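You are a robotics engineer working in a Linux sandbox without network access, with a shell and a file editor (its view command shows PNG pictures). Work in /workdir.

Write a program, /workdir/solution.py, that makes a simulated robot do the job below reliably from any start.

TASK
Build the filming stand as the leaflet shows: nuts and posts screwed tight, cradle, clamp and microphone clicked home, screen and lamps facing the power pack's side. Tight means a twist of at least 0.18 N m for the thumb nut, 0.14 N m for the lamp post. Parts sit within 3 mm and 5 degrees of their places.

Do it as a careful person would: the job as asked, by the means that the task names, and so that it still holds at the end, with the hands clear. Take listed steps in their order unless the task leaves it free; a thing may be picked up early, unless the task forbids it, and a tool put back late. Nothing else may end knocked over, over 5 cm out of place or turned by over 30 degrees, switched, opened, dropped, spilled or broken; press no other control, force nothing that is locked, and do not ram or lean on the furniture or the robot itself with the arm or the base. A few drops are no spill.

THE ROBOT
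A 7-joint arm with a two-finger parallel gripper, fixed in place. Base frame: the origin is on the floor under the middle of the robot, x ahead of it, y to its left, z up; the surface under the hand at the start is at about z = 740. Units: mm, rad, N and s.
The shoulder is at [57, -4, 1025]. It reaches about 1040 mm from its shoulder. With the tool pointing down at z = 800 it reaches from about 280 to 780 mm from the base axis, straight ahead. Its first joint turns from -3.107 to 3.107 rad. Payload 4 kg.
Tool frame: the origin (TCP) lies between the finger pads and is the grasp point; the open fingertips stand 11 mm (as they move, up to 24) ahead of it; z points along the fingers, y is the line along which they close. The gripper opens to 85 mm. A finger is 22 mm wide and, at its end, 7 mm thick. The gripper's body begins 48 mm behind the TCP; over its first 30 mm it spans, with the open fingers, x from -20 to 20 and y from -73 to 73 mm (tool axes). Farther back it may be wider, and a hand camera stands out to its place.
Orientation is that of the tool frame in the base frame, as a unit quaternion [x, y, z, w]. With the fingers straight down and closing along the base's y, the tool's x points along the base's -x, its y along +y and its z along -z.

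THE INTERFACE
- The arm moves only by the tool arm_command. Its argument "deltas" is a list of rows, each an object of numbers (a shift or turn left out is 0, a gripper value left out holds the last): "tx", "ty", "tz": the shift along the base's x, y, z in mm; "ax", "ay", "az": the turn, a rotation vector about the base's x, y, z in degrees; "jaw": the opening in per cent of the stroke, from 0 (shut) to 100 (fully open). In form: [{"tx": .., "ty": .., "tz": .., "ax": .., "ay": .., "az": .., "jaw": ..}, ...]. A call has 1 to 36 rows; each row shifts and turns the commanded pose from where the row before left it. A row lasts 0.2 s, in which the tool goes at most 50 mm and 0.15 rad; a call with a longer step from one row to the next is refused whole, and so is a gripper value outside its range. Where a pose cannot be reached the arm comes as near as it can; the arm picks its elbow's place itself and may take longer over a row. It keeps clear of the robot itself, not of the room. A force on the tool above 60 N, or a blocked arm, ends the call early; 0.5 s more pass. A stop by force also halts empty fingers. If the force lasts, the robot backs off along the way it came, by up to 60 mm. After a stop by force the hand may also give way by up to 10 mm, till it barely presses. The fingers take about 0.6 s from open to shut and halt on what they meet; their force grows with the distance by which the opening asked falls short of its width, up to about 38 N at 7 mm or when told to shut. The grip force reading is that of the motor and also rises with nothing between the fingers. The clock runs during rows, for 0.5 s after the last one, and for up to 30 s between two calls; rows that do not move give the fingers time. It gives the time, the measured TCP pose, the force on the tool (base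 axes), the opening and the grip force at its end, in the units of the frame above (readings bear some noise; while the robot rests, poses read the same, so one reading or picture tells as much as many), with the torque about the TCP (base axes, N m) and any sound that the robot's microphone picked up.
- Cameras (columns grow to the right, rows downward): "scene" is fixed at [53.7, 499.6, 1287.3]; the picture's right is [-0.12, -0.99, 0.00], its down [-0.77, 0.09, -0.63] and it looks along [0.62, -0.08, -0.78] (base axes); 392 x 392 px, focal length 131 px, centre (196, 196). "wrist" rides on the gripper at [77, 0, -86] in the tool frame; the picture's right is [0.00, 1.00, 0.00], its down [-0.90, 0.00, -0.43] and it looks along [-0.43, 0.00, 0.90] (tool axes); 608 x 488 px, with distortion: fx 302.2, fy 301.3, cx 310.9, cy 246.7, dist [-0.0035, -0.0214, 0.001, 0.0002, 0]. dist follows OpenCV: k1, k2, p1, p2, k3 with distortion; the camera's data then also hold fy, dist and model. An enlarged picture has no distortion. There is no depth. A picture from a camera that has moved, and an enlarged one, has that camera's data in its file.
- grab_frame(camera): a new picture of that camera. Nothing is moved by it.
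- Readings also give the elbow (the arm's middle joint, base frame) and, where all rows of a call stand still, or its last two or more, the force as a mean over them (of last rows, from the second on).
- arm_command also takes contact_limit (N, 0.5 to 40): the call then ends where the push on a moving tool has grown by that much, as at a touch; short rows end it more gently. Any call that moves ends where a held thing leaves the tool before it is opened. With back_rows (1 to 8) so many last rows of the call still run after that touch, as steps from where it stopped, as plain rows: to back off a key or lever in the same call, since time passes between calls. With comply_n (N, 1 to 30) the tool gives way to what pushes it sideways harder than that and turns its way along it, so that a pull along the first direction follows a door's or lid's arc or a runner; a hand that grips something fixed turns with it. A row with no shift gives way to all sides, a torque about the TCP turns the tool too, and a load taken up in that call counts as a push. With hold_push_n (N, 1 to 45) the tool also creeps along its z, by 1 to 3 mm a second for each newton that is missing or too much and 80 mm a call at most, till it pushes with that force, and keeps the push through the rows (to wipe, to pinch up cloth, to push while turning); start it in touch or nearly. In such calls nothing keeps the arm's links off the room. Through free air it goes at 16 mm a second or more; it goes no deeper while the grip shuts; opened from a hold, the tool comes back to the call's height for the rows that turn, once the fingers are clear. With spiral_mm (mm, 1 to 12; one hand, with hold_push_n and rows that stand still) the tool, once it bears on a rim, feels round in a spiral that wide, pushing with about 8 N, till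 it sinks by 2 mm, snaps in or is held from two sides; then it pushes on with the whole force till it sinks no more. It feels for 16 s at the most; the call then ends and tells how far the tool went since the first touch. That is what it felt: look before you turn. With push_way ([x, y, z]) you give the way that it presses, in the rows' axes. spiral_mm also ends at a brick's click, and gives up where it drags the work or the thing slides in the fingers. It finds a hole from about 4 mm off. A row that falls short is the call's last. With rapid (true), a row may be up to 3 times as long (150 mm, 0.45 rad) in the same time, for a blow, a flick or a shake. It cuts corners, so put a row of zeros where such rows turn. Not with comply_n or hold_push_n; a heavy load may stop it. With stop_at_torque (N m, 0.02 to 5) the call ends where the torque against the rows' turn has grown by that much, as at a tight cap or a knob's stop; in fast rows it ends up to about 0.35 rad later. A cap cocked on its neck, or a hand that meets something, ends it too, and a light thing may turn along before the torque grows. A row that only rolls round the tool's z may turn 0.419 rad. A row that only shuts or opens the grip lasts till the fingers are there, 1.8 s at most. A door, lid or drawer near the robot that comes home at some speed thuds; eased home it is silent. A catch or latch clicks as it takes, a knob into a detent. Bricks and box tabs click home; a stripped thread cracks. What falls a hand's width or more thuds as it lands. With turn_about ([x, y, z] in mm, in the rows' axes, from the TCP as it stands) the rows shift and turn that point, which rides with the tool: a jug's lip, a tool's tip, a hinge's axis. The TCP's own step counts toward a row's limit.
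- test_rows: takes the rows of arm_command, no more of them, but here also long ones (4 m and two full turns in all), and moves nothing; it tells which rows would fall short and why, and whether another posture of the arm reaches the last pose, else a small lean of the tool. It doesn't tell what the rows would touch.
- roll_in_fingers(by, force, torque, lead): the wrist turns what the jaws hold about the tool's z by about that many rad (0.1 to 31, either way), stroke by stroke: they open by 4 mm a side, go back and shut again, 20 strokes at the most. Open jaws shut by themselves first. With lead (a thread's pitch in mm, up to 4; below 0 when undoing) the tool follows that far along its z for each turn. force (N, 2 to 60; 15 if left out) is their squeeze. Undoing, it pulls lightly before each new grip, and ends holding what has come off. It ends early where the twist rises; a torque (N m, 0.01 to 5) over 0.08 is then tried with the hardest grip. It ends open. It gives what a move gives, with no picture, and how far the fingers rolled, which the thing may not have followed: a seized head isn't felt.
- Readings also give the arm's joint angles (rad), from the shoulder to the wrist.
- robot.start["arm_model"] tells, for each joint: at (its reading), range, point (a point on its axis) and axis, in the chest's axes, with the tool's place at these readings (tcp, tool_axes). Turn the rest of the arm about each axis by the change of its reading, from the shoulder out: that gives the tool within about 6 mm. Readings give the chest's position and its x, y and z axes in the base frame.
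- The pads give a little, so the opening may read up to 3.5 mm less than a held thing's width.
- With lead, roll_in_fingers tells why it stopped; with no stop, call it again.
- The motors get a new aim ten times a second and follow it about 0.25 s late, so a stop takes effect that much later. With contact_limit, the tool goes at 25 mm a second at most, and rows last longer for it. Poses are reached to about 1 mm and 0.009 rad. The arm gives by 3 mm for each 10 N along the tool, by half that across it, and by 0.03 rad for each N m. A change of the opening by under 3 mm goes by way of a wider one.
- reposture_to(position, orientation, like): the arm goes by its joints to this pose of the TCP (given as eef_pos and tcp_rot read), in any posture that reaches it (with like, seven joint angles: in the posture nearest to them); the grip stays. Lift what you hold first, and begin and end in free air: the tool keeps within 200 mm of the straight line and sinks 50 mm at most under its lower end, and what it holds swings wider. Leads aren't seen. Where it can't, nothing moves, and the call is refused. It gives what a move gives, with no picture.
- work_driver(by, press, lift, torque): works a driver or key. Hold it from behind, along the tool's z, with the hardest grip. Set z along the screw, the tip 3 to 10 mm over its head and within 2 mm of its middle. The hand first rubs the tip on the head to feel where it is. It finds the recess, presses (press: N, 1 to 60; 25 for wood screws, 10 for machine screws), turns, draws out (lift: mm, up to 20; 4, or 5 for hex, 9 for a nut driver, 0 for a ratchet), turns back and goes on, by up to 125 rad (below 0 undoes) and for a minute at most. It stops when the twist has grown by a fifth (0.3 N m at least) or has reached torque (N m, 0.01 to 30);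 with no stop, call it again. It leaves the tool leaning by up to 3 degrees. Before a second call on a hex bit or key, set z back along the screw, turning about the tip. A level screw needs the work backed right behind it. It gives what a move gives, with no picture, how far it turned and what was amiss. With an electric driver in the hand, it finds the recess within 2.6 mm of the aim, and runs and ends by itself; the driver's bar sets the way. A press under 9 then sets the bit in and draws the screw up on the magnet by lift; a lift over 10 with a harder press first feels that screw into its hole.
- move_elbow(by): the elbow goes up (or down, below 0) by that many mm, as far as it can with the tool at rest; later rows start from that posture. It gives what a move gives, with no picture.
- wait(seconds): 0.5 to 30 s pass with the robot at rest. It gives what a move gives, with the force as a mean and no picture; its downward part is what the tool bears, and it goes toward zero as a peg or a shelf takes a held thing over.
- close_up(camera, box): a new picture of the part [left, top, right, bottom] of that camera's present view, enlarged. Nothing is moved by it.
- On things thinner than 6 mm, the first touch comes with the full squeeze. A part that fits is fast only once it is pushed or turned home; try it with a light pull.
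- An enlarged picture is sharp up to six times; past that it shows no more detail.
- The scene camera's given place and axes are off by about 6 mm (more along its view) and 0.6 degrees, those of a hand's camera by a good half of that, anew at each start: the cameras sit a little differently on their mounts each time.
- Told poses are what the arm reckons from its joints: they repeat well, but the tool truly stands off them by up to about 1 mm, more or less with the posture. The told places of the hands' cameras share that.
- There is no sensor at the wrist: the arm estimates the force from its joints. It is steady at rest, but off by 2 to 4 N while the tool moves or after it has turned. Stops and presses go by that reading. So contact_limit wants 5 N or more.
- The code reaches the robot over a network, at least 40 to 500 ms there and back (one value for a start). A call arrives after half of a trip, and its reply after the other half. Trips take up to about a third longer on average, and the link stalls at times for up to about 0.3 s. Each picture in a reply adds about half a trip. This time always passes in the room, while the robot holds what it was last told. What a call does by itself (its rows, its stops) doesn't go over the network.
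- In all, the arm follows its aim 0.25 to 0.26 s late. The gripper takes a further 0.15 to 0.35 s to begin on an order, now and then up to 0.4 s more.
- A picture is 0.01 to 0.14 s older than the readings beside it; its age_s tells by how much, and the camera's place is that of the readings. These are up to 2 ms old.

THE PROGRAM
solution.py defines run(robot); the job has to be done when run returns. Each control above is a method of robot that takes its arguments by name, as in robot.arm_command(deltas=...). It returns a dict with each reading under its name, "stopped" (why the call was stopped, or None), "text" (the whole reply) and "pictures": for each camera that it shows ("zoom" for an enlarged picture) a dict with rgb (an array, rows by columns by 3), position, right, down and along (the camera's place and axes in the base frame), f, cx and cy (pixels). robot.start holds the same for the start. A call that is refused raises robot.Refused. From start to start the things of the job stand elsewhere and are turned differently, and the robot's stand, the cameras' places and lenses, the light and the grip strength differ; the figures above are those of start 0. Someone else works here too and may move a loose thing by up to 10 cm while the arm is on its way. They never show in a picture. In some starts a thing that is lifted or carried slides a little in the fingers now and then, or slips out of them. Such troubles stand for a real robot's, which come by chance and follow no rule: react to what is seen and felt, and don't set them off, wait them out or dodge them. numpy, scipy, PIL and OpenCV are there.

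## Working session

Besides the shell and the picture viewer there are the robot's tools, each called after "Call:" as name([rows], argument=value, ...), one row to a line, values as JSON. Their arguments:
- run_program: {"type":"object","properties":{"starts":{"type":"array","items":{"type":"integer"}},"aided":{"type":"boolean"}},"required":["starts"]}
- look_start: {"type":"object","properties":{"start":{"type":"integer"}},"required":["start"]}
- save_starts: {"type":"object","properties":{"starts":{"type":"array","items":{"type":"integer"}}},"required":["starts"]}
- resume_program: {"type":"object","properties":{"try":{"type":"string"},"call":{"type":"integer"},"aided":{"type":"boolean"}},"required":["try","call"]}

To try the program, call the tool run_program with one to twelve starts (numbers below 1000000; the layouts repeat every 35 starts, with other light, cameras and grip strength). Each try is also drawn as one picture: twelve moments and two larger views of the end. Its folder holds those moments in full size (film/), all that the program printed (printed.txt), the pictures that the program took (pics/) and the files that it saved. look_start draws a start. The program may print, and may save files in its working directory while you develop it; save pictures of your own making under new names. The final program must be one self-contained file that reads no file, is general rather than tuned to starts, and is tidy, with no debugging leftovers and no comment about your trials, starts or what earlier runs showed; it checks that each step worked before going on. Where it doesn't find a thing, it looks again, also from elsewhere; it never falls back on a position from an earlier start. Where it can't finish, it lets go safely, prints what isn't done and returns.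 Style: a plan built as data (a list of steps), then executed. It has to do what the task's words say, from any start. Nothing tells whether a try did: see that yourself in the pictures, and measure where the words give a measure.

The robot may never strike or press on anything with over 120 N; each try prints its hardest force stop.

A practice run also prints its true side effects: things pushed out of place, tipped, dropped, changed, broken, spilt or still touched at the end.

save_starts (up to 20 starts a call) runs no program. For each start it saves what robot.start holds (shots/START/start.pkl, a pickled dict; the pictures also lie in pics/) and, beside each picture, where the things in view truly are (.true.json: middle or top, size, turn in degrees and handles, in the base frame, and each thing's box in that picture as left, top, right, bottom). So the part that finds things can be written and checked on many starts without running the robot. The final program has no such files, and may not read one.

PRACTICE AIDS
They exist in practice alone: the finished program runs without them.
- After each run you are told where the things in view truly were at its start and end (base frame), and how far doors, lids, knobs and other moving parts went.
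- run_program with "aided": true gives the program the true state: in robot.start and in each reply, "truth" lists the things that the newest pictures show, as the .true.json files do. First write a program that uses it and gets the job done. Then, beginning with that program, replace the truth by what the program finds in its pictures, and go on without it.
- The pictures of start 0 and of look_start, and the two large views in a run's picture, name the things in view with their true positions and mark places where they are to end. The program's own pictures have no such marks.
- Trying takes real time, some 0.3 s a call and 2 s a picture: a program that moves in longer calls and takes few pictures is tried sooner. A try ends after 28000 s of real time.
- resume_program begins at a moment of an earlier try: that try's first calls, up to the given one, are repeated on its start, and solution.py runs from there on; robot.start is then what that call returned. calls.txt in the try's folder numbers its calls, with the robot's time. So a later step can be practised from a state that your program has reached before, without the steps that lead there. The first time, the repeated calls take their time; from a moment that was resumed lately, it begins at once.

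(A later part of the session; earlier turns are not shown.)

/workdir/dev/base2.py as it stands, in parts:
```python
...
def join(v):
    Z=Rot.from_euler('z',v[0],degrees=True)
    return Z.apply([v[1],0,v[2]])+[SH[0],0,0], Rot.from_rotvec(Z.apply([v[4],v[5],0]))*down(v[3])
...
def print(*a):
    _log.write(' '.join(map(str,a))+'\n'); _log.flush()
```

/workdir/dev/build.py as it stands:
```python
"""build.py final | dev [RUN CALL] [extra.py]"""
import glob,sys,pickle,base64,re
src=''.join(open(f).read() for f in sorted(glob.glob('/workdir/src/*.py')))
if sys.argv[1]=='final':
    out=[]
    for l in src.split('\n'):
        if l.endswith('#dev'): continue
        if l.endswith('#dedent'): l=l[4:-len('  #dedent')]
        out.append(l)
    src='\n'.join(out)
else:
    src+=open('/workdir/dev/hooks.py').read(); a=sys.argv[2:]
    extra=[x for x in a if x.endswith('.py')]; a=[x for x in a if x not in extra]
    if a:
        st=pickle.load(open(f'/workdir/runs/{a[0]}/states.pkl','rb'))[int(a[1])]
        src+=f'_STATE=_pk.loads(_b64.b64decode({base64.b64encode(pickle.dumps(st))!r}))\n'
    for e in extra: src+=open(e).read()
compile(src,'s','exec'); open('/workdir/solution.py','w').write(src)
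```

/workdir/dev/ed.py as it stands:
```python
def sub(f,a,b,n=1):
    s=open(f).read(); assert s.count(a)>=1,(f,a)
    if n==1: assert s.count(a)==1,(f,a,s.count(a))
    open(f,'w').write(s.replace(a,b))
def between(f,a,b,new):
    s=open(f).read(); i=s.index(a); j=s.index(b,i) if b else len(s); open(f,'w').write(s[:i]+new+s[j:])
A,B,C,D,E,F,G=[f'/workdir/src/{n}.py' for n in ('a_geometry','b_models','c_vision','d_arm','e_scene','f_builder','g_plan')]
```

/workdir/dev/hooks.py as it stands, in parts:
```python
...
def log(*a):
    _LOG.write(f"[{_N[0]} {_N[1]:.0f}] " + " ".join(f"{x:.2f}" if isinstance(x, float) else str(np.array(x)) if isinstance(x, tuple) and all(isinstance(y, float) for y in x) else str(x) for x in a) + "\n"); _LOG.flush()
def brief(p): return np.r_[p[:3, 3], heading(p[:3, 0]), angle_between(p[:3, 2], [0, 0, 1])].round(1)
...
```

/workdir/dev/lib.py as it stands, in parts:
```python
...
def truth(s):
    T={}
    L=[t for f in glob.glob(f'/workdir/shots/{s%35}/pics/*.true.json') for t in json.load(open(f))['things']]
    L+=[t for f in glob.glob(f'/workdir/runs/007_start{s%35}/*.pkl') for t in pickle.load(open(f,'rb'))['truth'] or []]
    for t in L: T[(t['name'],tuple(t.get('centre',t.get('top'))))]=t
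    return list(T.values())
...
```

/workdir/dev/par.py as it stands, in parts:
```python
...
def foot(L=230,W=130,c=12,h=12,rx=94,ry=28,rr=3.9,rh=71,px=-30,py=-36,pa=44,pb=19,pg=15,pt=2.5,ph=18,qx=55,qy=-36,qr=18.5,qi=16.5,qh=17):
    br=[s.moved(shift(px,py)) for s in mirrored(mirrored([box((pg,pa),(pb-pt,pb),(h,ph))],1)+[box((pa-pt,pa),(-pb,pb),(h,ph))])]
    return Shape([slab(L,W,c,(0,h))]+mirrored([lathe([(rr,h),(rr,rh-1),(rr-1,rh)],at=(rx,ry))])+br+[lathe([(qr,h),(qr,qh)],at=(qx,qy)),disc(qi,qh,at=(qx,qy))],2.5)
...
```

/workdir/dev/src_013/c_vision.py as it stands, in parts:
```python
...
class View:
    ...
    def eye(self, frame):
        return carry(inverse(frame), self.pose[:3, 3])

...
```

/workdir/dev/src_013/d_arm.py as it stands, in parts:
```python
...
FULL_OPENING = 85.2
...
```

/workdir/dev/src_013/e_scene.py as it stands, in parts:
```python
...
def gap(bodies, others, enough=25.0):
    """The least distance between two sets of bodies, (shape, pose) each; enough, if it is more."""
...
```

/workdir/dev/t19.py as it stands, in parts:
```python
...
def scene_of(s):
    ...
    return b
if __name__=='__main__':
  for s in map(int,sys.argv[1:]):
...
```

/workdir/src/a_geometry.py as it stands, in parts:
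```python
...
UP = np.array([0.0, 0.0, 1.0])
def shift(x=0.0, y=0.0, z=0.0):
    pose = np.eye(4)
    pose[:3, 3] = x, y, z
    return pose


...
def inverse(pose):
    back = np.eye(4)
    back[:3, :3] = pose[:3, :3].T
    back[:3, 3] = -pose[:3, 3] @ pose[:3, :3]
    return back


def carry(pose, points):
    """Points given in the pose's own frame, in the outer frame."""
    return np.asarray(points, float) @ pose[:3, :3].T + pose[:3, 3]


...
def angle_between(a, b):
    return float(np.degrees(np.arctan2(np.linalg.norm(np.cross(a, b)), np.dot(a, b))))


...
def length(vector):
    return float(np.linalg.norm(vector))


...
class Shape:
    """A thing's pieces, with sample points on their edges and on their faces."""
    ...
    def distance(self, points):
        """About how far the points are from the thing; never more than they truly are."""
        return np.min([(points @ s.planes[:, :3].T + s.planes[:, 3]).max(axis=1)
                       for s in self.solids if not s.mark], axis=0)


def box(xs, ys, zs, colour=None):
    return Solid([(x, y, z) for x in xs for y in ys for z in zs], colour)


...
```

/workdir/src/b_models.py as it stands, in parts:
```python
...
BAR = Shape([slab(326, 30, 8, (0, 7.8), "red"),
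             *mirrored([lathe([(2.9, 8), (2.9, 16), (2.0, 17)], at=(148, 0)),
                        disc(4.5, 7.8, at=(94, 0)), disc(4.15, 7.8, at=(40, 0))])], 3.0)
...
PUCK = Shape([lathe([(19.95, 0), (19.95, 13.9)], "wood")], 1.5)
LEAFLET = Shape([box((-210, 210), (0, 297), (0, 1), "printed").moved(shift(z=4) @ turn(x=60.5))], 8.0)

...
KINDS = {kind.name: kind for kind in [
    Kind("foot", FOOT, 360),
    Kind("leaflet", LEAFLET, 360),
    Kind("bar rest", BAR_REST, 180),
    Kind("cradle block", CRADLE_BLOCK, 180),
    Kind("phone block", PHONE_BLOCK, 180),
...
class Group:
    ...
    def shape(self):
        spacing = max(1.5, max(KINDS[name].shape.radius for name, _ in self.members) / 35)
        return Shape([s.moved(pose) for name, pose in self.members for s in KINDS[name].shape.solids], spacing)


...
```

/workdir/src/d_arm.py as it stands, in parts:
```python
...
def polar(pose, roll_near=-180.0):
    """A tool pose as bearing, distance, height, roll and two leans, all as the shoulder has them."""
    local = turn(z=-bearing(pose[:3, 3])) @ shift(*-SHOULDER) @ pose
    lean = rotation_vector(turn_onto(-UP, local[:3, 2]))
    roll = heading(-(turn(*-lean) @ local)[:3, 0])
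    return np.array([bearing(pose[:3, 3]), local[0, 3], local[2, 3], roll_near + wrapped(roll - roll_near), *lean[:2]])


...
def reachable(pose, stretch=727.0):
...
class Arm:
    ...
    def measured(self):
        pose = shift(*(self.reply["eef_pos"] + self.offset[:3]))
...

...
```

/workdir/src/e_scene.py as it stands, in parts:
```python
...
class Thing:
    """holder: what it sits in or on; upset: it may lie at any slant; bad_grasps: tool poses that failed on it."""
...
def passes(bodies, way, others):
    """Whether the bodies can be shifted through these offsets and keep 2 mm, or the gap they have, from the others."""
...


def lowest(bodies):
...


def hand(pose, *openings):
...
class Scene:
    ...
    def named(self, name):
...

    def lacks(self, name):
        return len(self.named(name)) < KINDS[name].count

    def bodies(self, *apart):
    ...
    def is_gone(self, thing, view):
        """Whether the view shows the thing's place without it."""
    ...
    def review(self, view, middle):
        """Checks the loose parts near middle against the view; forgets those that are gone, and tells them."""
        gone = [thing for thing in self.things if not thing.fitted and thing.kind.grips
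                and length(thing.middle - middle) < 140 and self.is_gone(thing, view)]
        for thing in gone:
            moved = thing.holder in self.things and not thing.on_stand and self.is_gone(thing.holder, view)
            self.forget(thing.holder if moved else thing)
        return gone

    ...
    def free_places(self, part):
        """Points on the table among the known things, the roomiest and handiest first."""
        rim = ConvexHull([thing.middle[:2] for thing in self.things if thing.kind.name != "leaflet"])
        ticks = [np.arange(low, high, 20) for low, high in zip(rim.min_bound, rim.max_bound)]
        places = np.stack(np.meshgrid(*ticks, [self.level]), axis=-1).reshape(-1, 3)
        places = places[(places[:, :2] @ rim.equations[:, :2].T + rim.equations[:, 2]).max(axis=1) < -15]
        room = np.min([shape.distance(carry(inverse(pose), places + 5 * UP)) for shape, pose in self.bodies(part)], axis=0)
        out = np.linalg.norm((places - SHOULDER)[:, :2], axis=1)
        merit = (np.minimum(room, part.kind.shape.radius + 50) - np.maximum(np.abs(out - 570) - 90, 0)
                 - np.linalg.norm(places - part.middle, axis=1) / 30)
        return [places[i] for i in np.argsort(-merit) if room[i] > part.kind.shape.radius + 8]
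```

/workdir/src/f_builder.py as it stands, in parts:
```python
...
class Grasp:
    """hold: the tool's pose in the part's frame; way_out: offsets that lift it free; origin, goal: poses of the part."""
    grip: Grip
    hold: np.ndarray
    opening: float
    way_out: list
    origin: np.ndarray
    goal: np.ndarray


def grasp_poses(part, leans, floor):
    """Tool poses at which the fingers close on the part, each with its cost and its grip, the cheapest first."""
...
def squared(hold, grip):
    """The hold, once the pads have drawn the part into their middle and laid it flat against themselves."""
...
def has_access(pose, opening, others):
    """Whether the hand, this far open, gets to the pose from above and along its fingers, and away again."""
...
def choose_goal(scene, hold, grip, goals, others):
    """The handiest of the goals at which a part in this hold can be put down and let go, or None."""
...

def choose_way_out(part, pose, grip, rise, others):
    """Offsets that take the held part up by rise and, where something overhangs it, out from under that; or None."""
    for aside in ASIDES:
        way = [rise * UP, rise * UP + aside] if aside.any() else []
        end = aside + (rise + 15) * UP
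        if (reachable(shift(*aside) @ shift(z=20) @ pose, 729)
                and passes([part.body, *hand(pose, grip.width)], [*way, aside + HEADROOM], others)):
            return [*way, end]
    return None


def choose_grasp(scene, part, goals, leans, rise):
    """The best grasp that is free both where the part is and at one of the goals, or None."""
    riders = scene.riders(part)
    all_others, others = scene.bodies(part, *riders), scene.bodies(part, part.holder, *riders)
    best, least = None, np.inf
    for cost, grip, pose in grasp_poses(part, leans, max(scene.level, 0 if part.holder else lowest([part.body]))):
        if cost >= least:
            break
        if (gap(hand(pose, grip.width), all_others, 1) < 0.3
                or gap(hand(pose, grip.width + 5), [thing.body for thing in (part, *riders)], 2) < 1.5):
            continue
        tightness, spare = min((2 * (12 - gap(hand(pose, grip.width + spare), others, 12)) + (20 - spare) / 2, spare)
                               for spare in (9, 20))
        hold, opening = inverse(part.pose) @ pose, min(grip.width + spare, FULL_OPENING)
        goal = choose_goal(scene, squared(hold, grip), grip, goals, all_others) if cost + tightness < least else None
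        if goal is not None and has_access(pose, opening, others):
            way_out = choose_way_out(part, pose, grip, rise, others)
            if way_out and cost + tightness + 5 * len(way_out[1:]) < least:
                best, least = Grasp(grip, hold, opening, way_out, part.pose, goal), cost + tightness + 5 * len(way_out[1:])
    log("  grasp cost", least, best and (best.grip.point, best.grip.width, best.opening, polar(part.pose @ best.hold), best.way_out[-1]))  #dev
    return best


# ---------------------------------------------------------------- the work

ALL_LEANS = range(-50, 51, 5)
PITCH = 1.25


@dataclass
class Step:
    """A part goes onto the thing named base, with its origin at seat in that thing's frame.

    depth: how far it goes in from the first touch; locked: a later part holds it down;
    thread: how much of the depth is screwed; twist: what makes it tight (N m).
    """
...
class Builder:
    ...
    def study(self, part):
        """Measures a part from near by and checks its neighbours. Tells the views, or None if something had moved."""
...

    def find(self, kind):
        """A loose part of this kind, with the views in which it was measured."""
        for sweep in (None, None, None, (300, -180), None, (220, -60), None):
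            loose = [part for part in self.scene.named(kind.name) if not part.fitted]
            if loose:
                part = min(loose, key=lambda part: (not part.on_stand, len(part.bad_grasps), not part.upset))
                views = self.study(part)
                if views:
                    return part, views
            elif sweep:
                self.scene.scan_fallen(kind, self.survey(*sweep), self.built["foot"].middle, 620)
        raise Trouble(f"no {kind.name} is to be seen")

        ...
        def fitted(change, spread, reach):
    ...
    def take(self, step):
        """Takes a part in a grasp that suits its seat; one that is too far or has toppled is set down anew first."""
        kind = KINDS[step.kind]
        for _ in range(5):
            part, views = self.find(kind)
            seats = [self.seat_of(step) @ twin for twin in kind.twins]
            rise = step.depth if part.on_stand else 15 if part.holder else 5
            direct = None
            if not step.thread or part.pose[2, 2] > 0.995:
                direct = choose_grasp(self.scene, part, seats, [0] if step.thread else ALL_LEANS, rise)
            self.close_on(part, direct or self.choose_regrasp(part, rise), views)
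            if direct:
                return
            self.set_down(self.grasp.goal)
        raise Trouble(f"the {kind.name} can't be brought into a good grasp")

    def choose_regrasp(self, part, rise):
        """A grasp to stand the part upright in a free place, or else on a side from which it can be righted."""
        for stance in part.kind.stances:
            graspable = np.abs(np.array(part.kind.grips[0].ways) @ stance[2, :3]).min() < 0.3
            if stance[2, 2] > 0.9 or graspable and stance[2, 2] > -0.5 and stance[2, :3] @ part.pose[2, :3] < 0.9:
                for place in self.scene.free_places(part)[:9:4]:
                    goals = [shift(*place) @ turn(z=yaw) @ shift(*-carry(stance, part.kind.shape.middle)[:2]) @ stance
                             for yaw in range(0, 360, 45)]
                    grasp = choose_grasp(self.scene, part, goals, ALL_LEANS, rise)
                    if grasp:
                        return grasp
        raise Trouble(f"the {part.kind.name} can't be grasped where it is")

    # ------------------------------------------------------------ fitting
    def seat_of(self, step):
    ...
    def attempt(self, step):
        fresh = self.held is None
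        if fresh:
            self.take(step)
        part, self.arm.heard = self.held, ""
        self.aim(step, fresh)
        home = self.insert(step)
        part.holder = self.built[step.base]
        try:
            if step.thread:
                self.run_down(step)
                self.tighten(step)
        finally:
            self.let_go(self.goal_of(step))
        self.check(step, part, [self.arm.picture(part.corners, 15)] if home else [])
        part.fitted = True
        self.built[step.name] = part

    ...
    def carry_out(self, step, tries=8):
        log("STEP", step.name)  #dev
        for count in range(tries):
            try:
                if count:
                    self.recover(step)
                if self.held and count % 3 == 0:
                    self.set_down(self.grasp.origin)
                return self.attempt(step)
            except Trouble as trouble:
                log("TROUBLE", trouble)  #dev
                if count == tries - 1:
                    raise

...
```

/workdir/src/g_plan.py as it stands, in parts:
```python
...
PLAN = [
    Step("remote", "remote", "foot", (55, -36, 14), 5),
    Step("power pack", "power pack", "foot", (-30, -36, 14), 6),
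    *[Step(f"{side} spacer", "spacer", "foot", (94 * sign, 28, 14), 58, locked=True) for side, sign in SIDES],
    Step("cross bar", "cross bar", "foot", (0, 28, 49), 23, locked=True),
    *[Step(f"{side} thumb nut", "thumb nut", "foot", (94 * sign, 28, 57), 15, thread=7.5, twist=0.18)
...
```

```bash
cd /workdir && cat > dev/t22.py <<'E'
__name__='x'; exec(open('/workdir/dev/t19.py').read())
R=[]
for s in range(35):
    b=scene_of(s); f=b.built['foot'].pose; real=any(t['name']=='stand foot' for t in truth(s))
    for t in b.scene.things:
        if t.kind.name in('foot',): continue
        P=carry(inverse(f)@t.pose,t.kind.shape.skin); P[:,2]=4; P[:,1]-=28
        d=BAR.distance(P).min()
        if d<32: R.append((round(float(d)),s,t.kind.name,brief(inverse(f)@t.pose)[:2].round().tolist(),'' if real else '?'))
for r in sorted(R): print(*r)
E
python3 dev/t22.py
```

```text
-4 1 lamp [141.0, 62.0] ?
-4 3 power pack [164.0, 15.0] ?
-4 5 lamp [170.0, 47.0] ?
-4 11 cradle block [-236.0, 50.0] 
-4 14 cradle block [-231.0, 60.0] 
-4 20 cradle block [-246.0, 51.0] ?
-4 20 lamp [185.0, 20.0] ?
-4 26 power pack [194.0, 16.0] ?
-4 33 cradle block [-242.0, 50.0] ?
-4 34 remote [168.0, 42.0] ?
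-3 13 power pack [202.0, 28.0] ?
-3 25 cradle block [-246.0, 63.0] ?
-1 29 lamp post [142.0, 53.0] ?
0 9 cradle block [-250.0, 59.0] 
0 23 thumb nut [-162.0, 0.0] ?
3 0 cradle block [-253.0, 49.0] ?
3 6 cradle block [-240.0, 61.0] 
4 23 cradle block [-250.0, 65.0] ?
5 24 cradle block [-250.0, 70.0] ?
7 11 cradle [-236.0, 50.0] 
7 26 cradle block [-256.0, 61.0] ?
8 14 cradle [-231.0, 60.0] 
8 17 cradle block [-255.0, 68.0] ?
9 15 cradle block [-259.0, 59.0] ?
10 5 cradle block [-250.0, 75.0] ?
10 19 cradle block [-250.0, 68.0] ?
11 4 cradle block [-262.0, 49.0] ?
11 8 filter block [245.0, 66.0] ?
11 21 cradle block [-258.0, 65.0] 
11 33 cradle [-242.0, 50.0] ?
12 10 filter block [245.0, 69.0] ?
15 20 cradle [-246.0, 51.0] ?
15 28 remote [153.0, -17.0] ?
15 32 cradle block [-265.0, 58.0] ?
16 12 cradle block [-264.0, 67.0] ?
16 24 remote [165.0, 72.0] ?
16 28 cradle block [-250.0, 78.0] ?
19 18 lamp post [158.0, 73.0] ?
20 2 power pack [204.0, -18.0] 
20 8 lamp [180.0, -26.0] ?
20 10 lamp [165.0, -35.0] ?
20 25 cradle [-246.0, 63.0] ?
21 6 cradle [-240.0, 61.0] 
21 27 cradle block [-267.0, 59.0] ?
22 0 cradle [-253.0, 49.0] ?
23 9 cradle [-250.0, 59.0] 
23 13 cradle block [-274.0, 54.0] ?
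23 14 lamp [203.0, 2.0] 
25 24 power pack [200.0, -27.0] ?
26 4 lamp [218.0, 54.0] ?
27 10 cradle block [-279.0, 23.0] ?
27 23 cradle [-250.0, 65.0] ?
27 26 cradle [-256.0, 61.0] ?
28 2 cradle block [-279.0, 56.0] 
28 24 cradle [-250.0, 70.0] ?
29 15 cradle [-259.0, 59.0] ?
29 17 cradle [-255.0, 68.0] ?
29 22 cradle block [-279.0, 63.0] ?
29 27 lamp [169.0, -46.0] ?
30 4 cradle [-262.0, 49.0] ?
30 21 cradle [-258.0, 65.0] 
31 19 cradle [-250.0, 68.0] ?
```

```bash
cd /workdir && cat > /tmp/e3.py <<'E2'
exec(open('/workdir/dev/ed.py').read())
between(F,'def choose_way_out','# ---------------------------------------------------------------- the work','''def choose_grasp(scene, part, goals, leans, rise):
    """The best grasp that is free both where the part is and at one of the goals, or None.

    The part has to go up by rise before it can go aside, out from under what overhangs it.
    """
    riders = scene.riders(part)
    own = [thing.body for thing in (part, *riders)]
    all_others, others = scene.bodies(part, *riders), scene.bodies(part, part.holder, *riders)
    ways = [[rise * UP, rise * UP + aside, HEADROOM + aside] for aside in ASIDES]
    ways = [way for way in ways if passes(own, way, others)]
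    best, least = None, np.inf
    for cost, grip, pose in grasp_poses(part, leans, max(scene.level, 0 if part.holder else lowest(own))):
        if cost >= least or not ways:
            break
        hold = inverse(part.pose) @ pose
        if (gap(hand(pose, grip.width), all_others, 1) < 0.3
                or gap(hand(part.pose @ squared(hold, grip), grip.width + 5), own, 2) < 1.5):
            continue
        tightness, spare = min((2 * (12 - gap(hand(pose, grip.width + spare), others, 12)) + (20 - spare) / 2, spare)
                               for spare in (9, 20))
        opening = min(grip.width + spare, FULL_OPENING)
        goal = choose_goal(scene, squared(hold, grip), grip, goals, all_others) if cost + tightness < least else None
        if goal is None or not has_access(pose, opening, others):
            continue
        for up, aside, away in ways:
            total = cost + tightness + length(aside - up) / 2
            if (total < least and reachable(shift(*aside[:2], 20) @ pose, 729)
                    and passes(hand(pose, grip.width), [up, aside, away], others)):
                way_out = [up, aside] if length(aside - up) else []
                best, least = Grasp(grip, hold, opening, [*way_out, aside + 18 * UP], part.pose, goal), total
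    log("  grasp cost", least, best and (best.grip.point, best.grip.width, best.opening, polar(part.pose @ best.hold), best.way_out[-1]))  #dev
    return best


''')
sub(F,'''            rise = step.depth if part.on_stand else 15 if part.holder else 5
''','''            rise = step.depth if part.on_stand else 15 if part.holder else 0.5
''')
sub(F,'''    def choose_regrasp(self''','''    def make_room(self, step):
        """Sets aside the loose parts that stand where this step's part goes, or would be caught under it."""
        shape, seat = KINDS[step.kind].shape, self.seat_of(step)
        column = [(shape, shift(z=-drop) @ seat) for drop in np.arange(0, seat[2, 3] - self.scene.level, 10)]

        def hinders(part):
            return gap(column[:1], [part.body]) < 2 if part.holder else gap(column, [part.body]) < 10

        for name in sorted({part.kind.name for part in self.scene.loose() if hinders(part)} - {step.kind}):
            for _ in range(KINDS[name].count):
                if any(hinders(part) for part in self.scene.loose(name)):
                    part, views = self.find(KINDS[name], column)
                    self.close_on(part, self.choose_regrasp(part, 15), views)
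                    self.set_down(self.grasp.goal)

    def choose_regrasp(self''')
between(F,'    def find(self, kind)','                views = self.study(part)','''    def find(self, kind, near):
        """The loose part of this kind that is nearest to these bodies, with the views in which it was measured."""
        for sweep in (None, None, None, (300, -180), None, (220, -60), None):
            if self.scene.loose(kind.name):
                part = min(self.scene.loose(kind.name), key=lambda part: (
                    not part.on_stand, len(part.bad_grasps), not part.upset, gap(near, [part.body], 100)))
''')
sub(F,'''            part, views = self.find(kind)
''','''            part, views = self.find(kind, [(kind.shape, self.seat_of(step))])
''')
sub(F,'''        fresh = self.held is None
        if fresh:
            self.take(step)
''','''        fresh = self.held is None
        if fresh:
            self.make_room(step)
            self.take(step)
''')
sub(F,'''                if self.held and count % 3 == 0:
                    self.set_down(self.grasp.origin)
''','''                if self.held and (count % 3 == 0 or not self.grasp.direct):
                    self.set_down(self.grasp.origin)
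''')
sub(F,'''    goal: np.ndarray

''','''    goal: np.ndarray
    direct: bool = True

''')
sub(F,'''    """hold: the tool's pose in the part's frame; way_out: offsets that lift it free; origin, goal: poses of the part."""
''','''    """hold is the tool's pose in the part's frame, way_out the offsets that lift the part free.

    The part goes from the pose origin to the pose goal; with a direct grasp that is its seat.
    """
''')
sub(F,'''                    if grasp:
                        return grasp
''','''                    if grasp:
                        grasp.direct = False
                        return grasp
''')
sub(E,'''    def lacks(self''','''    def loose(self, name=None):
        """The parts that are still to be fitted."""
        return [part for part in self.things if part.kind.grips and not part.fitted and name in (None, part.kind.name)]

    def lacks(self''')
sub(E,'''        gone = [thing for thing in self.things if not thing.fitted and thing.kind.grips
                and length(thing.middle - middle) < 140 and self.is_gone(thing, view)]
''','''        gone = [part for part in self.loose() if length(part.middle - middle) < 140 and self.is_gone(part, view)]
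''')
sub(E,'''        room = np.min([shape.distance(carry(inverse(pose), places + 5 * UP)) for shape, pose in self.bodies(part)], axis=0)
''','''        taken = self.bodies(part) + [(BAR_ROOM, foot.pose) for foot in self.named("foot")]
        room = np.min([shape.distance(carry(inverse(pose), places + 5 * UP)) for shape, pose in taken], axis=0)
''')
sub(B,'''LEAFLET = Shape(''','''BAR_ROOM = Shape([box((-185, 185), (0, 52), (0, 150))], 20.0)
LEAFLET = Shape(''')
E2
python3 /tmp/e3.py; python3 - <<'E'
s=open('/workdir/dev/t19.py').read()
i=s.index("if __name__")
s=s[:i]+'''class Dry(Builder):
    def find(s,kind,near):
        L=s.scene.loose(kind.name)
        if not L: raise KeyError
        return min(L,key=lambda p:gap(near,[p.body],100)),[]
    def close_on(s,p,g,v):
        s.held,s.grasp=p,g; k=p.kind; note=''
        a=angle_between((p.pose@g.hold)[:3,2],-UP); c=abs(90-angle_between((p.pose@g.hold)[:3,1],UP)); e=angle_between((g.goal@g.hold)[:3,2],-UP)
        if not g.direct: note+=f'regrasp(up{g.goal[2,2]:.0f}) '
        if a>1 or e>1 or g.grip is not k.grips[0]: note+=f'lean{a:.0f}'+(f'/{e:.0f}' if abs(a-e)>2 else '')+(f' cant{c:.0f}' if c>1 else '')+(f' g{k.grips.index(g.grip)}' if g.grip is not k.grips[0] else '')
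        if len(g.way_out)>1: note+=f' aside{g.way_out[-1]}'
        if note: s.out.append(f'{k.name}:{note}')
        p.holder=None
    def set_down(s,goal): s.held.pose=goal; s.held=None
def dry(s):
    b=scene_of(s); b.__class__=Dry; b.out=[]; b.held=None; return b
def do(b,st):
    t0=time.time()
    try: b.make_room(st); b.take(st); p=b.held
    except KeyError: p=Thing(KINDS[st.kind],np.eye(4)); b.scene.things.append(p)
    except Trouble as e: b.out.append(f'FAIL {e}'); p=b.scene.loose(st.kind)[0]
    if time.time()-t0>5: b.out.append(f'({time.time()-t0:.0f}s)')
    p.pose=b.seat_of(st); p.fitted=True; p.holder=b.built[st.base]; b.built[st.name]=p
if __name__=='__main__':
  for s in map(int,sys.argv[1:]):
    b=dry(s); t00=time.time()
    for st in PLAN: do(b,st)
    print(s,f'{time.time()-t00:.0f}s',' | '.join(b.out),flush=True)
'''
open('/workdir/dev/t19.py','w').write(s)
E
export OMP_NUM_THREADS=1 OPENBLAS_NUM_THREADS=1; (timeout 560 python3 dev/t19.py $(seq 0 2 34) > /tmp/a.txt 2>&1 &  timeout 560 python3 dev/t19.py $(seq 1 2 34) > /tmp/b.txt 2>&1; wait); cat /tmp/a.txt /tmp/b.txt | sort -n | tail -36
```

```text
0 6s lamp post:regrasp(up1) lean15 | windscreen:lean5
1 5s lamp:regrasp(up1)  | filter:lean10 g1 | filter:lean15 g1 | phone:lean20
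2 4s lamp:lean10 | filter:lean4 cant4 | filter:lean16 cant4 | phone:lean15
3 5s remote:lean10 | cradle:lean5 | phone:lean40 cant3 | clamp:lean25
4 5s filter:lean15 | filter:lean30 | phone:lean6 cant4
5 5s power pack:lean25 | lamp:regrasp(up1)  | lamp:lean0 g1 | filter:lean10
6 4s 
7 4s 
8 5s lamp post:regrasp(up1) lean15 | filter:lean10 | phone:lean5
9 6s spacer:lean5 | lamp post:regrasp(up1) lean5 | lamp:lean20 | filter:lean10 g1 | filter:lean15 g1 | phone:lean5 | windscreen:lean10
10 5s remote:lean15 | lamp:lean0 g1 | filter:lean10 | clamp:lean10
11 4s clamp:lean5 | windscreen:lean10
12 5s filter:lean5 | filter:lean20
13 5s spacer:lean25 | phone:lean10
14 5s power pack:lean20 | lamp:lean15 | phone:lean25
15 6s lamp:lean20 g1 | filter:lean5 | phone:lean15
16 4s phone:lean25
17 7s spacer:lean5 | lamp:lean10
18 7s spacer:lean5 | lamp:lean5
19 7s 
20 6s power pack:lean10 | lamp:regrasp(up1)  | phone:lean4 cant4
21 5s power pack:lean5 | cradle:lean5 | phone:lean25
22 7s thumb nut:regrasp(up1) lean15 | phone:lean10
23 7s thumb nut:regrasp(up1)  | lamp:lean5 | filter:lean5 | phone:lean10
24 7s filter:lean15
25 6s remote:lean5 | filter:lean25 g1 | filter:lean20 g1 | phone:lean26 cant7
26 7s spacer:lean5 | lamp:lean20 g1
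27 7s lamp post:regrasp(up1) lean5 | lamp:lean0 g1
28 7s filter:lean5 | filter:lean15 | phone:lean25
29 6s lamp post:regrasp(up1) 
30 8s lamp post:regrasp(up1) lean10 | lamp:lean10 g1 | phone:lean10
31 6s filter:lean11 cant4 | filter:lean15 g1 | phone:lean30 cant3
32 13s remote:lean30 | (7s) | lamp post:regrasp(up1) lean15 | lamp:lean0 g1 | filter:lean10 | filter:lean25
33 6s 
34 6s lamp post:regrasp(up1) lean5 | lamp:lean5 | phone:lean40
```

```bash
cd /workdir && python3 dev/build.py dev
```

```text
(no output)
```

Call:
run_program(starts=[36,40,44,60,66,69,48,64], aided=true)

```text
start 36: the program ran to its end; ended at 928 s after 323 calls; force stops 0; side effects: none; picture: runs/014_start36/film.png
truly, at the start (base frame, mm): cross bar middle [600.0, 481.0, 759.0], turned -42.0 degrees; spacer tube middle [221.0, 509.0, 757.0], turned 3.0 degrees; video lamp middle [642.0, 320.0, 764.0], turned 22.0 degrees; warm filter middle [772.0, 308.0, 775.0], turned -66.0 degrees; spacer tube middle [147.0, 688.0, 757.0], turned 80.0 degrees; video lamp middle [706.0, 147.0, 764.0], turned -34.0 degrees; warm filter middle [807.0, 232.0, 775.0], turned -66.0 degrees; filming phone middle [399.0, 695.0, 774.0], turned -59.0 degrees; foam windscreen middle [226.0, 396.0, 755.0], turned 123.0 degrees; power pack middle [626.0, 199.0, 752.0], turned -127.0 degrees; shutter remote middle [459.0, 236.0, 747.0], turned -148.0 degrees; thumb nut middle [343.0, 514.0, 747.0], turned -87.0 degrees; lamp post middle [623.0, 91.0, 768.0], turned -117.0 degrees; thumb nut middle [189.0, 550.0, 747.0], turned 49.0 degrees; lamp post middle [547.0, 232.0, 768.0], turned -136.0 degrees; phone cradle middle [323.0, 646.0, 778.0], turned 138.0 degrees
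truly, at the end (base frame, mm): cross bar middle [600.0, 481.0, 759.0], turned -42.0 degrees; spacer tube middle [221.0, 509.0, 757.0], turned 3.0 degrees; video lamp middle [642.0, 320.0, 764.0], turned 22.0 degrees; warm filter middle [772.0, 308.0, 775.0], turned -66.0 degrees; spacer tube middle [147.0, 688.0, 757.0], turned 80.0 degrees; filming phone middle [399.0, 695.0, 774.0], turned -59.0 degrees; foam windscreen middle [226.0, 396.0, 755.0], turned 123.0 degrees; power pack middle [547.0, 251.0, 759.0], turned -85.0 degrees; shutter remote middle [496.0, 333.0, 761.0], turned -134.0 degrees; thumb nut middle [343.0, 514.0, 747.0], turned -87.0 degrees; thumb nut middle [189.0, 550.0, 747.0], turned 49.0 degrees; phone cradle middle [323.0, 646.0, 778.0], turned 138.0 degrees; microphone middle [280.0, 541.0, 769.0], turned -66.0 degrees; cradle block middle [339.0, 630.0, 746.0], turned -43.0 degrees; microphone block middle [280.0, 541.0, 747.0], turned -66.0 degrees; phone block middle [399.0, 695.0, 750.0], turned -59.0 degrees
Not done: power pack, left spacer, right spacer, cross bar, left thumb nut, right thumb nut, left lamp post, right lamp post, cradle, left lamp, right lamp, left filter, right filter, phone, clamp, microphone, windscreen (no power pack is to be seen)

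start 40: the program ran to its end; ended at 1556 s after 618 calls; force stops 0; side effects: none; picture: runs/014_start40/film.png
truly, at the start (base frame, mm): cross bar middle [468.0, 454.0, 759.0], turned -45.0 degrees; spacer tube middle [347.0, 222.0, 757.0], turned 119.0 degrees; video lamp middle [517.0, 266.0, 764.0], turned -122.0 degrees; warm filter middle [691.0, 310.0, 775.0], turned -41.0 degrees; spacer tube middle [149.0, 432.0, 757.0], turned 152.0 degrees; video lamp middle [578.0, 42.0, 764.0], turned 103.0 degrees; warm filter middle [754.0, 255.0, 775.0], turned -41.0 degrees; filming phone middle [254.0, 683.0, 774.0], turned -33.0 degrees; foam windscreen middle [43.0, 497.0, 755.0], turned 144.0 degrees; power pack middle [830.0, 349.0, 752.0], turned 22.0 degrees; shutter remote middle [583.0, 219.0, 747.0], turned 56.0 degrees; thumb nut middle [394.0, 186.0, 747.0], turned -119.0 degrees; lamp post middle [647.0, 257.0, 768.0], turned 164.0 degrees; thumb nut middle [182.0, 466.0, 747.0], turned 43.0 degrees; lamp post middle [530.0, 164.0, 768.0], turned -124.0 degrees; phone cradle middle [242.0, 581.0, 771.0], turned -45.0 degrees
truly, at the end (base frame, mm): cross bar middle [397.0, 382.0, 797.0], turned -45.0 degrees; video lamp middle [577.0, 321.0, 757.0], turned -146.0 degrees; warm filter middle [593.0, 129.0, 741.0], turned -151.0 degrees; video lamp middle [289.0, 484.0, 866.0], turned -45.0 degrees; warm filter middle [281.0, 475.0, 875.0], turned 135.0 degrees; filming phone middle [396.0, 382.0, 830.0], turned -45.0 degrees; foam windscreen middle [396.0, 382.0, 912.0], turned 114.0 degrees; power pack middle [329.0, 358.0, 766.0], turned 135.0 degrees; shutter remote middle [390.0, 298.0, 761.0], turned 102.0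 degrees; thumb nut middle [329.0, 448.0, 804.0], turned -97.0 degrees; lamp post middle [501.0, 278.0, 825.0], turned 167.0 degrees; thumb nut middle [463.0, 316.0, 804.0], turned -14.0 degrees; lamp post middle [292.0, 486.0, 825.0], turned -73.0 degrees; phone cradle middle [397.0, 382.0, 816.0], turned -45.0 degrees; top clamp middle [396.0, 382.0, 863.0], turned -45.0 degrees; microphone middle [396.0, 382.0, 890.0], turned -87.0 degrees
Not done: right lamp (the lamp has moved)

start 44: the program ran to its end; ended at 1139 s after 472 calls; force stops 0; side effects: none; picture: runs/014_start44/film.png
truly, at the start (base frame, mm): cross bar middle [550.0, 431.0, 759.0], turned -43.0 degrees; spacer tube middle [467.0, 618.0, 757.0], turned -49.0 degrees; video lamp middle [698.0, 205.0, 764.0], turned -175.0 degrees; warm filter middle [760.0, 318.0, 775.0], turned -58.0 degrees; spacer tube middle [172.0, 672.0, 757.0], turned 85.0 degrees; video lamp middle [841.0, 150.0, 764.0], turned 149.0 degrees; warm filter middle [804.0, 246.0, 775.0], turned -58.0 degrees; filming phone middle [336.0, 671.0, 774.0], turned -50.0 degrees; foam windscreen middle [296.0, 483.0, 755.0], turned -176.0 degrees; power pack middle [371.0, 231.0, 752.0], turned 44.0 degrees; shutter remote middle [556.0, 124.0, 747.0], turned -126.0 degrees; thumb nut middle [107.0, 495.0, 747.0], turned 102.0 degrees; lamp post middle [628.0, 38.0, 768.0], turned 177.0 degrees; thumb nut middle [160.0, 532.0, 747.0], turned -52.0 degrees; lamp post middle [766.0, 167.0, 768.0], turned 37.0 degrees; phone cradle middle [312.0, 581.0, 771.0], turned -45.0 degrees
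truly, at the end (base frame, mm): cross bar middle [466.0, 382.0, 797.0], turned 135.0 degrees; video lamp middle [569.0, 276.0, 866.0], turned -46.0 degrees; warm filter middle [560.0, 268.0, 875.0], turned -45.0 degrees; video lamp middle [359.0, 484.0, 866.0], turned -43.0 degrees; warm filter middle [352.0, 475.0, 875.0], turned -44.0 degrees; filming phone middle [466.0, 383.0, 830.0], turned -45.0 degrees; foam windscreen middle [466.0, 383.0, 912.0], turned 108.0 degrees; power pack middle [400.0, 357.0, 766.0], turned 135.0 degrees; shutter remote middle [460.0, 298.0, 761.0], turned -96.0 degrees; thumb nut middle [533.0, 315.0, 804.0], turned 29.0 degrees; thumb nut middle [400.0, 448.0, 804.0], turned -100.0 degrees; lamp post middle [361.0, 487.0, 825.0], turned 105.0 degrees; phone cradle middle [466.0, 382.0, 816.0], turned -45.0 degrees; top clamp middle [466.0, 383.0, 863.0], turned 135.0 degrees; stand foot middle [447.0, 362.0, 776.0], turned -45.0 degrees; bar rest middle [550.0, 431.0, 745.0], turned 47.0 degrees

start 60: the program ran to its end; ended at 1392 s after 575 calls; force stops 0; side effects: none; picture: runs/014_start60/film.png
truly, at the start (base frame, mm): cross bar middle [513.0, 557.0, 759.0], turned -50.0 degrees; spacer tube middle [233.0, 567.0, 757.0], turned -16.0 degrees; video lamp middle [477.0, 285.0, 764.0], turned -172.0 degrees; warm filter middle [735.0, 504.0, 775.0], turned -70.0 degrees; spacer tube middle [322.0, 294.0, 757.0], turned -102.0 degrees; video lamp middle [512.0, 191.0, 764.0], turned 143.0 degrees; warm filter middle [764.0, 425.0, 775.0], turned -70.0 degrees; filming phone middle [337.0, 766.0, 774.0], turned -45.0 degrees; foam windscreen middle [146.0, 488.0, 755.0], turned 132.0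 degrees; power pack middle [572.0, 117.0, 752.0], turned -139.0 degrees; shutter remote middle [708.0, 333.0, 747.0], turned -178.0 degrees; thumb nut middle [74.0, 661.0, 747.0], turned -136.0 degrees; lamp post middle [586.0, 207.0, 768.0], turned 25.0 degrees; thumb nut middle [260.0, 473.0, 747.0], turned 25.0 degrees; lamp post middle [342.0, 345.0, 768.0], turned 84.0 degrees; phone cradle middle [281.0, 673.0, 771.0], turned -48.0 degrees
truly, at the end (base frame, mm): cross bar middle [431.0, 489.0, 797.0], turned -45.0 degrees; video lamp middle [533.0, 381.0, 866.0], turned -44.0 degrees; warm filter middle [525.0, 373.0, 875.0], turned -44.0 degrees; video lamp middle [325.0, 592.0, 866.0], turned -44.0 degrees; warm filter middle [317.0, 584.0, 875.0], turned -45.0 degrees; filming phone middle [432.0, 489.0, 830.0], turned -45.0 degrees; foam windscreen middle [432.0, 489.0, 912.0], turned 116.0 degrees; power pack middle [365.0, 464.0, 766.0], turned -45.0 degrees; shutter remote middle [425.0, 404.0, 761.0], turned -146.0 degrees; thumb nut middle [365.0, 555.0, 804.0], turned 169.0 degrees; thumb nut middle [498.0, 421.0, 804.0], turned -6.0 degrees; lamp post middle [327.0, 594.0, 825.0], turned 136.0 degrees; phone cradle middle [431.0, 489.0, 816.0], turned -45.0 degrees; top clamp middle [432.0, 489.0, 863.0], turned -45.0 degrees; stand foot middle [412.0, 468.0, 776.0], turned -45.0 degrees; bar rest middle [514.0, 557.0, 745.0], turned 40.0 degrees

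start 66: the program ran to its end; ended at 1129 s after 441 calls; force stops 0; side effects: none; picture: runs/014_start66/film.png
truly, at the start (base frame, mm): cross bar middle [781.0, 16.0, 759.0], turned -91.0 degrees; spacer tube middle [553.0, 421.0, 757.0], turned -92.0 degrees; video lamp middle [576.0, -278.0, 764.0], turned 88.0 degrees; warm filter middle [777.0, -230.0, 775.0], turned -91.0 degrees; spacer tube middle [878.0, 316.0, 757.0], turned -5.0 degrees; video lamp middle [533.0, -141.0, 764.0], turned -142.0 degrees; filming phone middle [786.0, 324.0, 774.0], turned -90.0 degrees; foam windscreen middle [469.0, 191.0, 755.0], turned 63.0 degrees; power pack middle [441.0, -96.0, 752.0], turned 28.0 degrees; shutter remote middle [639.0, -205.0, 747.0], turned 32.0 degrees; thumb nut middle [533.0, 234.0, 747.0], turned 94.0 degrees; lamp post middle [480.0, 102.0, 768.0], turned -150.0 degrees; thumb nut middle [530.0, 482.0, 747.0], turned 35.0 degrees; lamp post middle [601.0, -137.0, 768.0], turned 89.0 degrees; phone cradle middle [689.0, 319.0, 771.0], turned -107.0 degrees; top clamp middle [454.0, 275.0, 751.0], turned -111.0 degrees
truly, at the end (base frame, mm): cross bar middle [650.0, 39.0, 797.0], turned -91.0 degrees; video lamp middle [576.0, -284.0, 764.0], turned 90.0 degrees; warm filter middle [777.0, -230.0, 775.0], turned -91.0 degrees; spacer tube middle [650.0, -55.0, 771.0], turned -16.0 degrees; video lamp middle [533.0, -141.0, 764.0], turned -142.0 degrees; filming phone middle [786.0, 324.0, 774.0], turned -90.0 degrees; foam windscreen middle [469.0, 191.0, 755.0], turned 63.0 degrees; power pack middle [586.0, 70.0, 766.0], turned 90.0 degrees; shutter remote middle [586.0, -15.0, 761.0], turned 61.0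 degrees; thumb nut middle [650.0, 134.0, 804.0], turned 12.0 degrees; lamp post middle [648.0, -109.0, 825.0], turned 180.0 degrees; thumb nut middle [649.0, -54.0, 804.0], turned -32.0 degrees; lamp post middle [651.0, 187.0, 825.0], turned 90.0 degrees; phone cradle middle [650.0, 39.0, 816.0], turned -91.0 degrees; top clamp middle [454.0, 275.0, 751.0], turned -111.0 degrees; microphone middle [525.0, 292.0, 769.0], turned -119.0 degrees
Not done: left lamp, right lamp, left filter, right filter, phone, clamp, microphone, windscreen (the lamp can't be grasped where it is)

start 69: the program ran to its end; ended at 1237 s after 475 calls; force stops 0; side effects: none; picture: runs/014_start69/film.png
truly, at the start (base frame, mm): cross bar middle [466.0, 512.0, 759.0], turned -45.0 degrees; spacer tube middle [239.0, 396.0, 757.0], turned -167.0 degrees; video lamp middle [584.0, 333.0, 764.0], turned -43.0 degrees; warm filter middle [637.0, 234.0, 775.0], turned -42.0 degrees; spacer tube middle [217.0, 549.0, 757.0], turned -64.0 degrees; video lamp middle [688.0, 391.0, 764.0], turned -58.0 degrees; warm filter middle [700.0, 178.0, 775.0], turned -42.0 degrees; filming phone middle [318.0, 750.0, 774.0], turned -45.0 degrees; foam windscreen middle [186.0, 463.0, 755.0], turned 84.0 degrees; power pack middle [604.0, 105.0, 752.0], turned 26.0 degrees; shutter remote middle [512.0, 320.0, 747.0], turned -13.0 degrees; thumb nut middle [214.0, 334.0, 747.0], turned -168.0 degrees; lamp post middle [480.0, 611.0, 768.0], turned -36.0 degrees; thumb nut middle [107.0, 711.0, 747.0], turned 152.0 degrees; lamp post middle [513.0, 156.0, 768.0], turned 90.0 degrees; phone cradle middle [242.0, 697.0, 771.0], turned -46.0 degrees
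truly, at the end (base frame, mm): cross bar middle [396.0, 453.0, 797.0], turned -45.0 degrees; spacer tube middle [462.0, 386.0, 771.0], turned -166.0 degrees; video lamp middle [499.0, 345.0, 866.0], turned -44.0 degrees; warm filter middle [280.0, 546.0, 875.0], turned 134.0 degrees; spacer tube middle [329.0, 519.0, 771.0], turned -50.0 degrees; video lamp middle [288.0, 555.0, 866.0], turned -46.0 degrees; warm filter middle [491.0, 337.0, 875.0], turned 135.0 degrees; filming phone middle [396.0, 453.0, 830.0], turned -45.0 degrees; foam windscreen middle [396.0, 453.0, 912.0], turned 70.0 degrees; power pack middle [330.0, 429.0, 766.0], turned 135.0 degrees; shutter remote middle [390.0, 368.0, 761.0], turned 37.0 degrees; thumb nut middle [329.0, 519.0, 804.0], turned 166.0 degrees; lamp post middle [501.0, 348.0, 825.0], turned -14.0 degrees; thumb nut middle [462.0, 386.0, 804.0], turned 98.0 degrees; lamp post middle [291.0, 557.0, 825.0], turned 166.0 degrees; phone cradle middle [396.0, 453.0, 816.0], turned -45.0 degrees

start 48: the program ran to its end; ended at 1057 s after 457 calls; force stops 0; side effects: none; picture: runs/014_start48/film.png
truly, at the start (base frame, mm): cross bar middle [524.0, 508.0, 759.0], turned -52.0 degrees; spacer tube middle [439.0, 760.0, 757.0], turned 150.0 degrees; video lamp middle [425.0, 208.0, 764.0], turned -78.0 degrees; warm filter middle [675.0, 337.0, 775.0], turned -60.0 degrees; video lamp middle [521.0, 223.0, 764.0], turned 142.0 degrees; warm filter middle [717.0, 264.0, 775.0], turned -60.0 degrees; filming phone middle [322.0, 687.0, 774.0], turned -40.0 degrees; foam windscreen middle [80.0, 484.0, 755.0], turned -50.0 degrees; power pack middle [584.0, 283.0, 752.0], turned 152.0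 degrees; shutter remote middle [472.0, 123.0, 747.0], turned 135.0 degrees; thumb nut middle [19.0, 685.0, 747.0], turned 5.0 degrees; lamp post middle [567.0, 120.0, 768.0], turned 6.0 degrees; thumb nut middle [269.0, 351.0, 747.0], turned -145.0 degrees; lamp post middle [341.0, 294.0, 768.0], turned 80.0 degrees; phone cradle middle [266.0, 637.0, 771.0], turned -46.0 degrees; top clamp middle [111.0, 584.0, 751.0], turned -29.0 degrees
truly, at the end (base frame, mm): cross bar middle [432.0, 417.0, 797.0], turned -45.0 degrees; video lamp middle [324.0, 518.0, 866.0], turned -45.0 degrees; warm filter middle [316.0, 509.0, 875.0], turned 135.0 degrees; video lamp middle [534.0, 310.0, 866.0], turned -45.0 degrees; warm filter middle [526.0, 303.0, 875.0], turned -45.0 degrees; filming phone middle [432.0, 416.0, 830.0], turned -45.0 degrees; foam windscreen middle [432.0, 416.0, 912.0], turned -82.0 degrees; power pack middle [365.0, 394.0, 766.0], turned -45.0 degrees; shutter remote middle [425.0, 333.0, 761.0], turned -167.0 degrees; thumb nut middle [365.0, 484.0, 804.0], turned -34.0 degrees; lamp post middle [327.0, 521.0, 825.0], turned 47.0 degrees; thumb nut middle [498.0, 351.0, 804.0], turned -165.0 degrees; phone cradle middle [432.0, 417.0, 816.0], turned -45.0 degrees; top clamp middle [432.0, 416.0, 863.0], turned -44.0 degrees; stand foot middle [411.0, 397.0, 776.0], turned -45.0 degrees; bar rest middle [524.0, 508.0, 745.0], turned 38.0 degrees

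start 64: the program ran to its end; ended at 525 s after 177 calls; force stops 0; side effects: none; picture: runs/014_start64/film.png
truly, at the start (base frame, mm): cross bar middle [611.0, -135.0, 759.0], turned -79.0 degrees; spacer tube middle [390.0, 43.0, 757.0], turned -147.0 degrees; video lamp middle [483.0, -525.0, 764.0], turned 83.0 degrees; warm filter middle [616.0, -393.0, 775.0], turned -103.0 degrees; spacer tube middle [305.0, 63.0, 757.0], turned -83.0 degrees; video lamp middle [481.0, -399.0, 764.0], turned -63.0 degrees; warm filter middle [597.0, -475.0, 775.0], turned -103.0 degrees; filming phone middle [691.0, 124.0, 774.0], turned -94.0 degrees; foam windscreen middle [472.0, 295.0, 755.0], turned -130.0 degrees; power pack middle [421.0, -304.0, 752.0], turned -99.0 degrees; shutter remote middle [350.0, -211.0, 747.0], turned -143.0 degrees; thumb nut middle [407.0, 278.0, 747.0], turned 36.0 degrees; lamp post middle [519.0, -277.0, 768.0], turned 76.0 degrees; thumb nut middle [446.0, 99.0, 747.0], turned -147.0 degrees; lamp post middle [307.0, -150.0, 768.0], turned 143.0 degrees; phone cradle middle [557.0, 164.0, 771.0], turned -90.0 degrees
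truly, at the end (base frame, mm): cross bar middle [611.0, -135.0, 759.0], turned -79.0 degrees; spacer tube middle [390.0, 43.0, 757.0], turned -147.0 degrees; video lamp middle [483.0, -525.0, 764.0], turned 83.0 degrees; warm filter middle [616.0, -393.0, 775.0], turned -103.0 degrees; spacer tube middle [305.0, 63.0, 757.0], turned -83.0 degrees; video lamp middle [481.0, -399.0, 764.0], turned -63.0 degrees; warm filter middle [597.0, -475.0, 775.0], turned -103.0 degrees; foam windscreen middle [472.0, 295.0, 755.0], turned -130.0 degrees; power pack middle [421.0, -304.0, 752.0], turned -99.0 degrees; shutter remote middle [352.0, -213.0, 747.0], turned -148.0 degrees; thumb nut middle [407.0, 278.0, 747.0], turned 36.0 degrees; lamp post middle [519.0, -277.0, 768.0], turned 76.0 degrees; thumb nut middle [446.0, 99.0, 747.0], turned -147.0 degrees; lamp post middle [307.0, -150.0, 768.0], turned 143.0 degrees; phone cradle middle [557.0, 164.0, 771.0], turned -90.0 degrees; top clamp middle [306.0, 123.0, 751.0], turned -104.0 degrees
Not done: remote, power pack, left spacer, right spacer, cross bar, left thumb nut, right thumb nut, left lamp post, right lamp post, cradle, left lamp, right lamp, left filter, right filter, phone, clamp, microphone, windscreen (the remote did not go in)
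```

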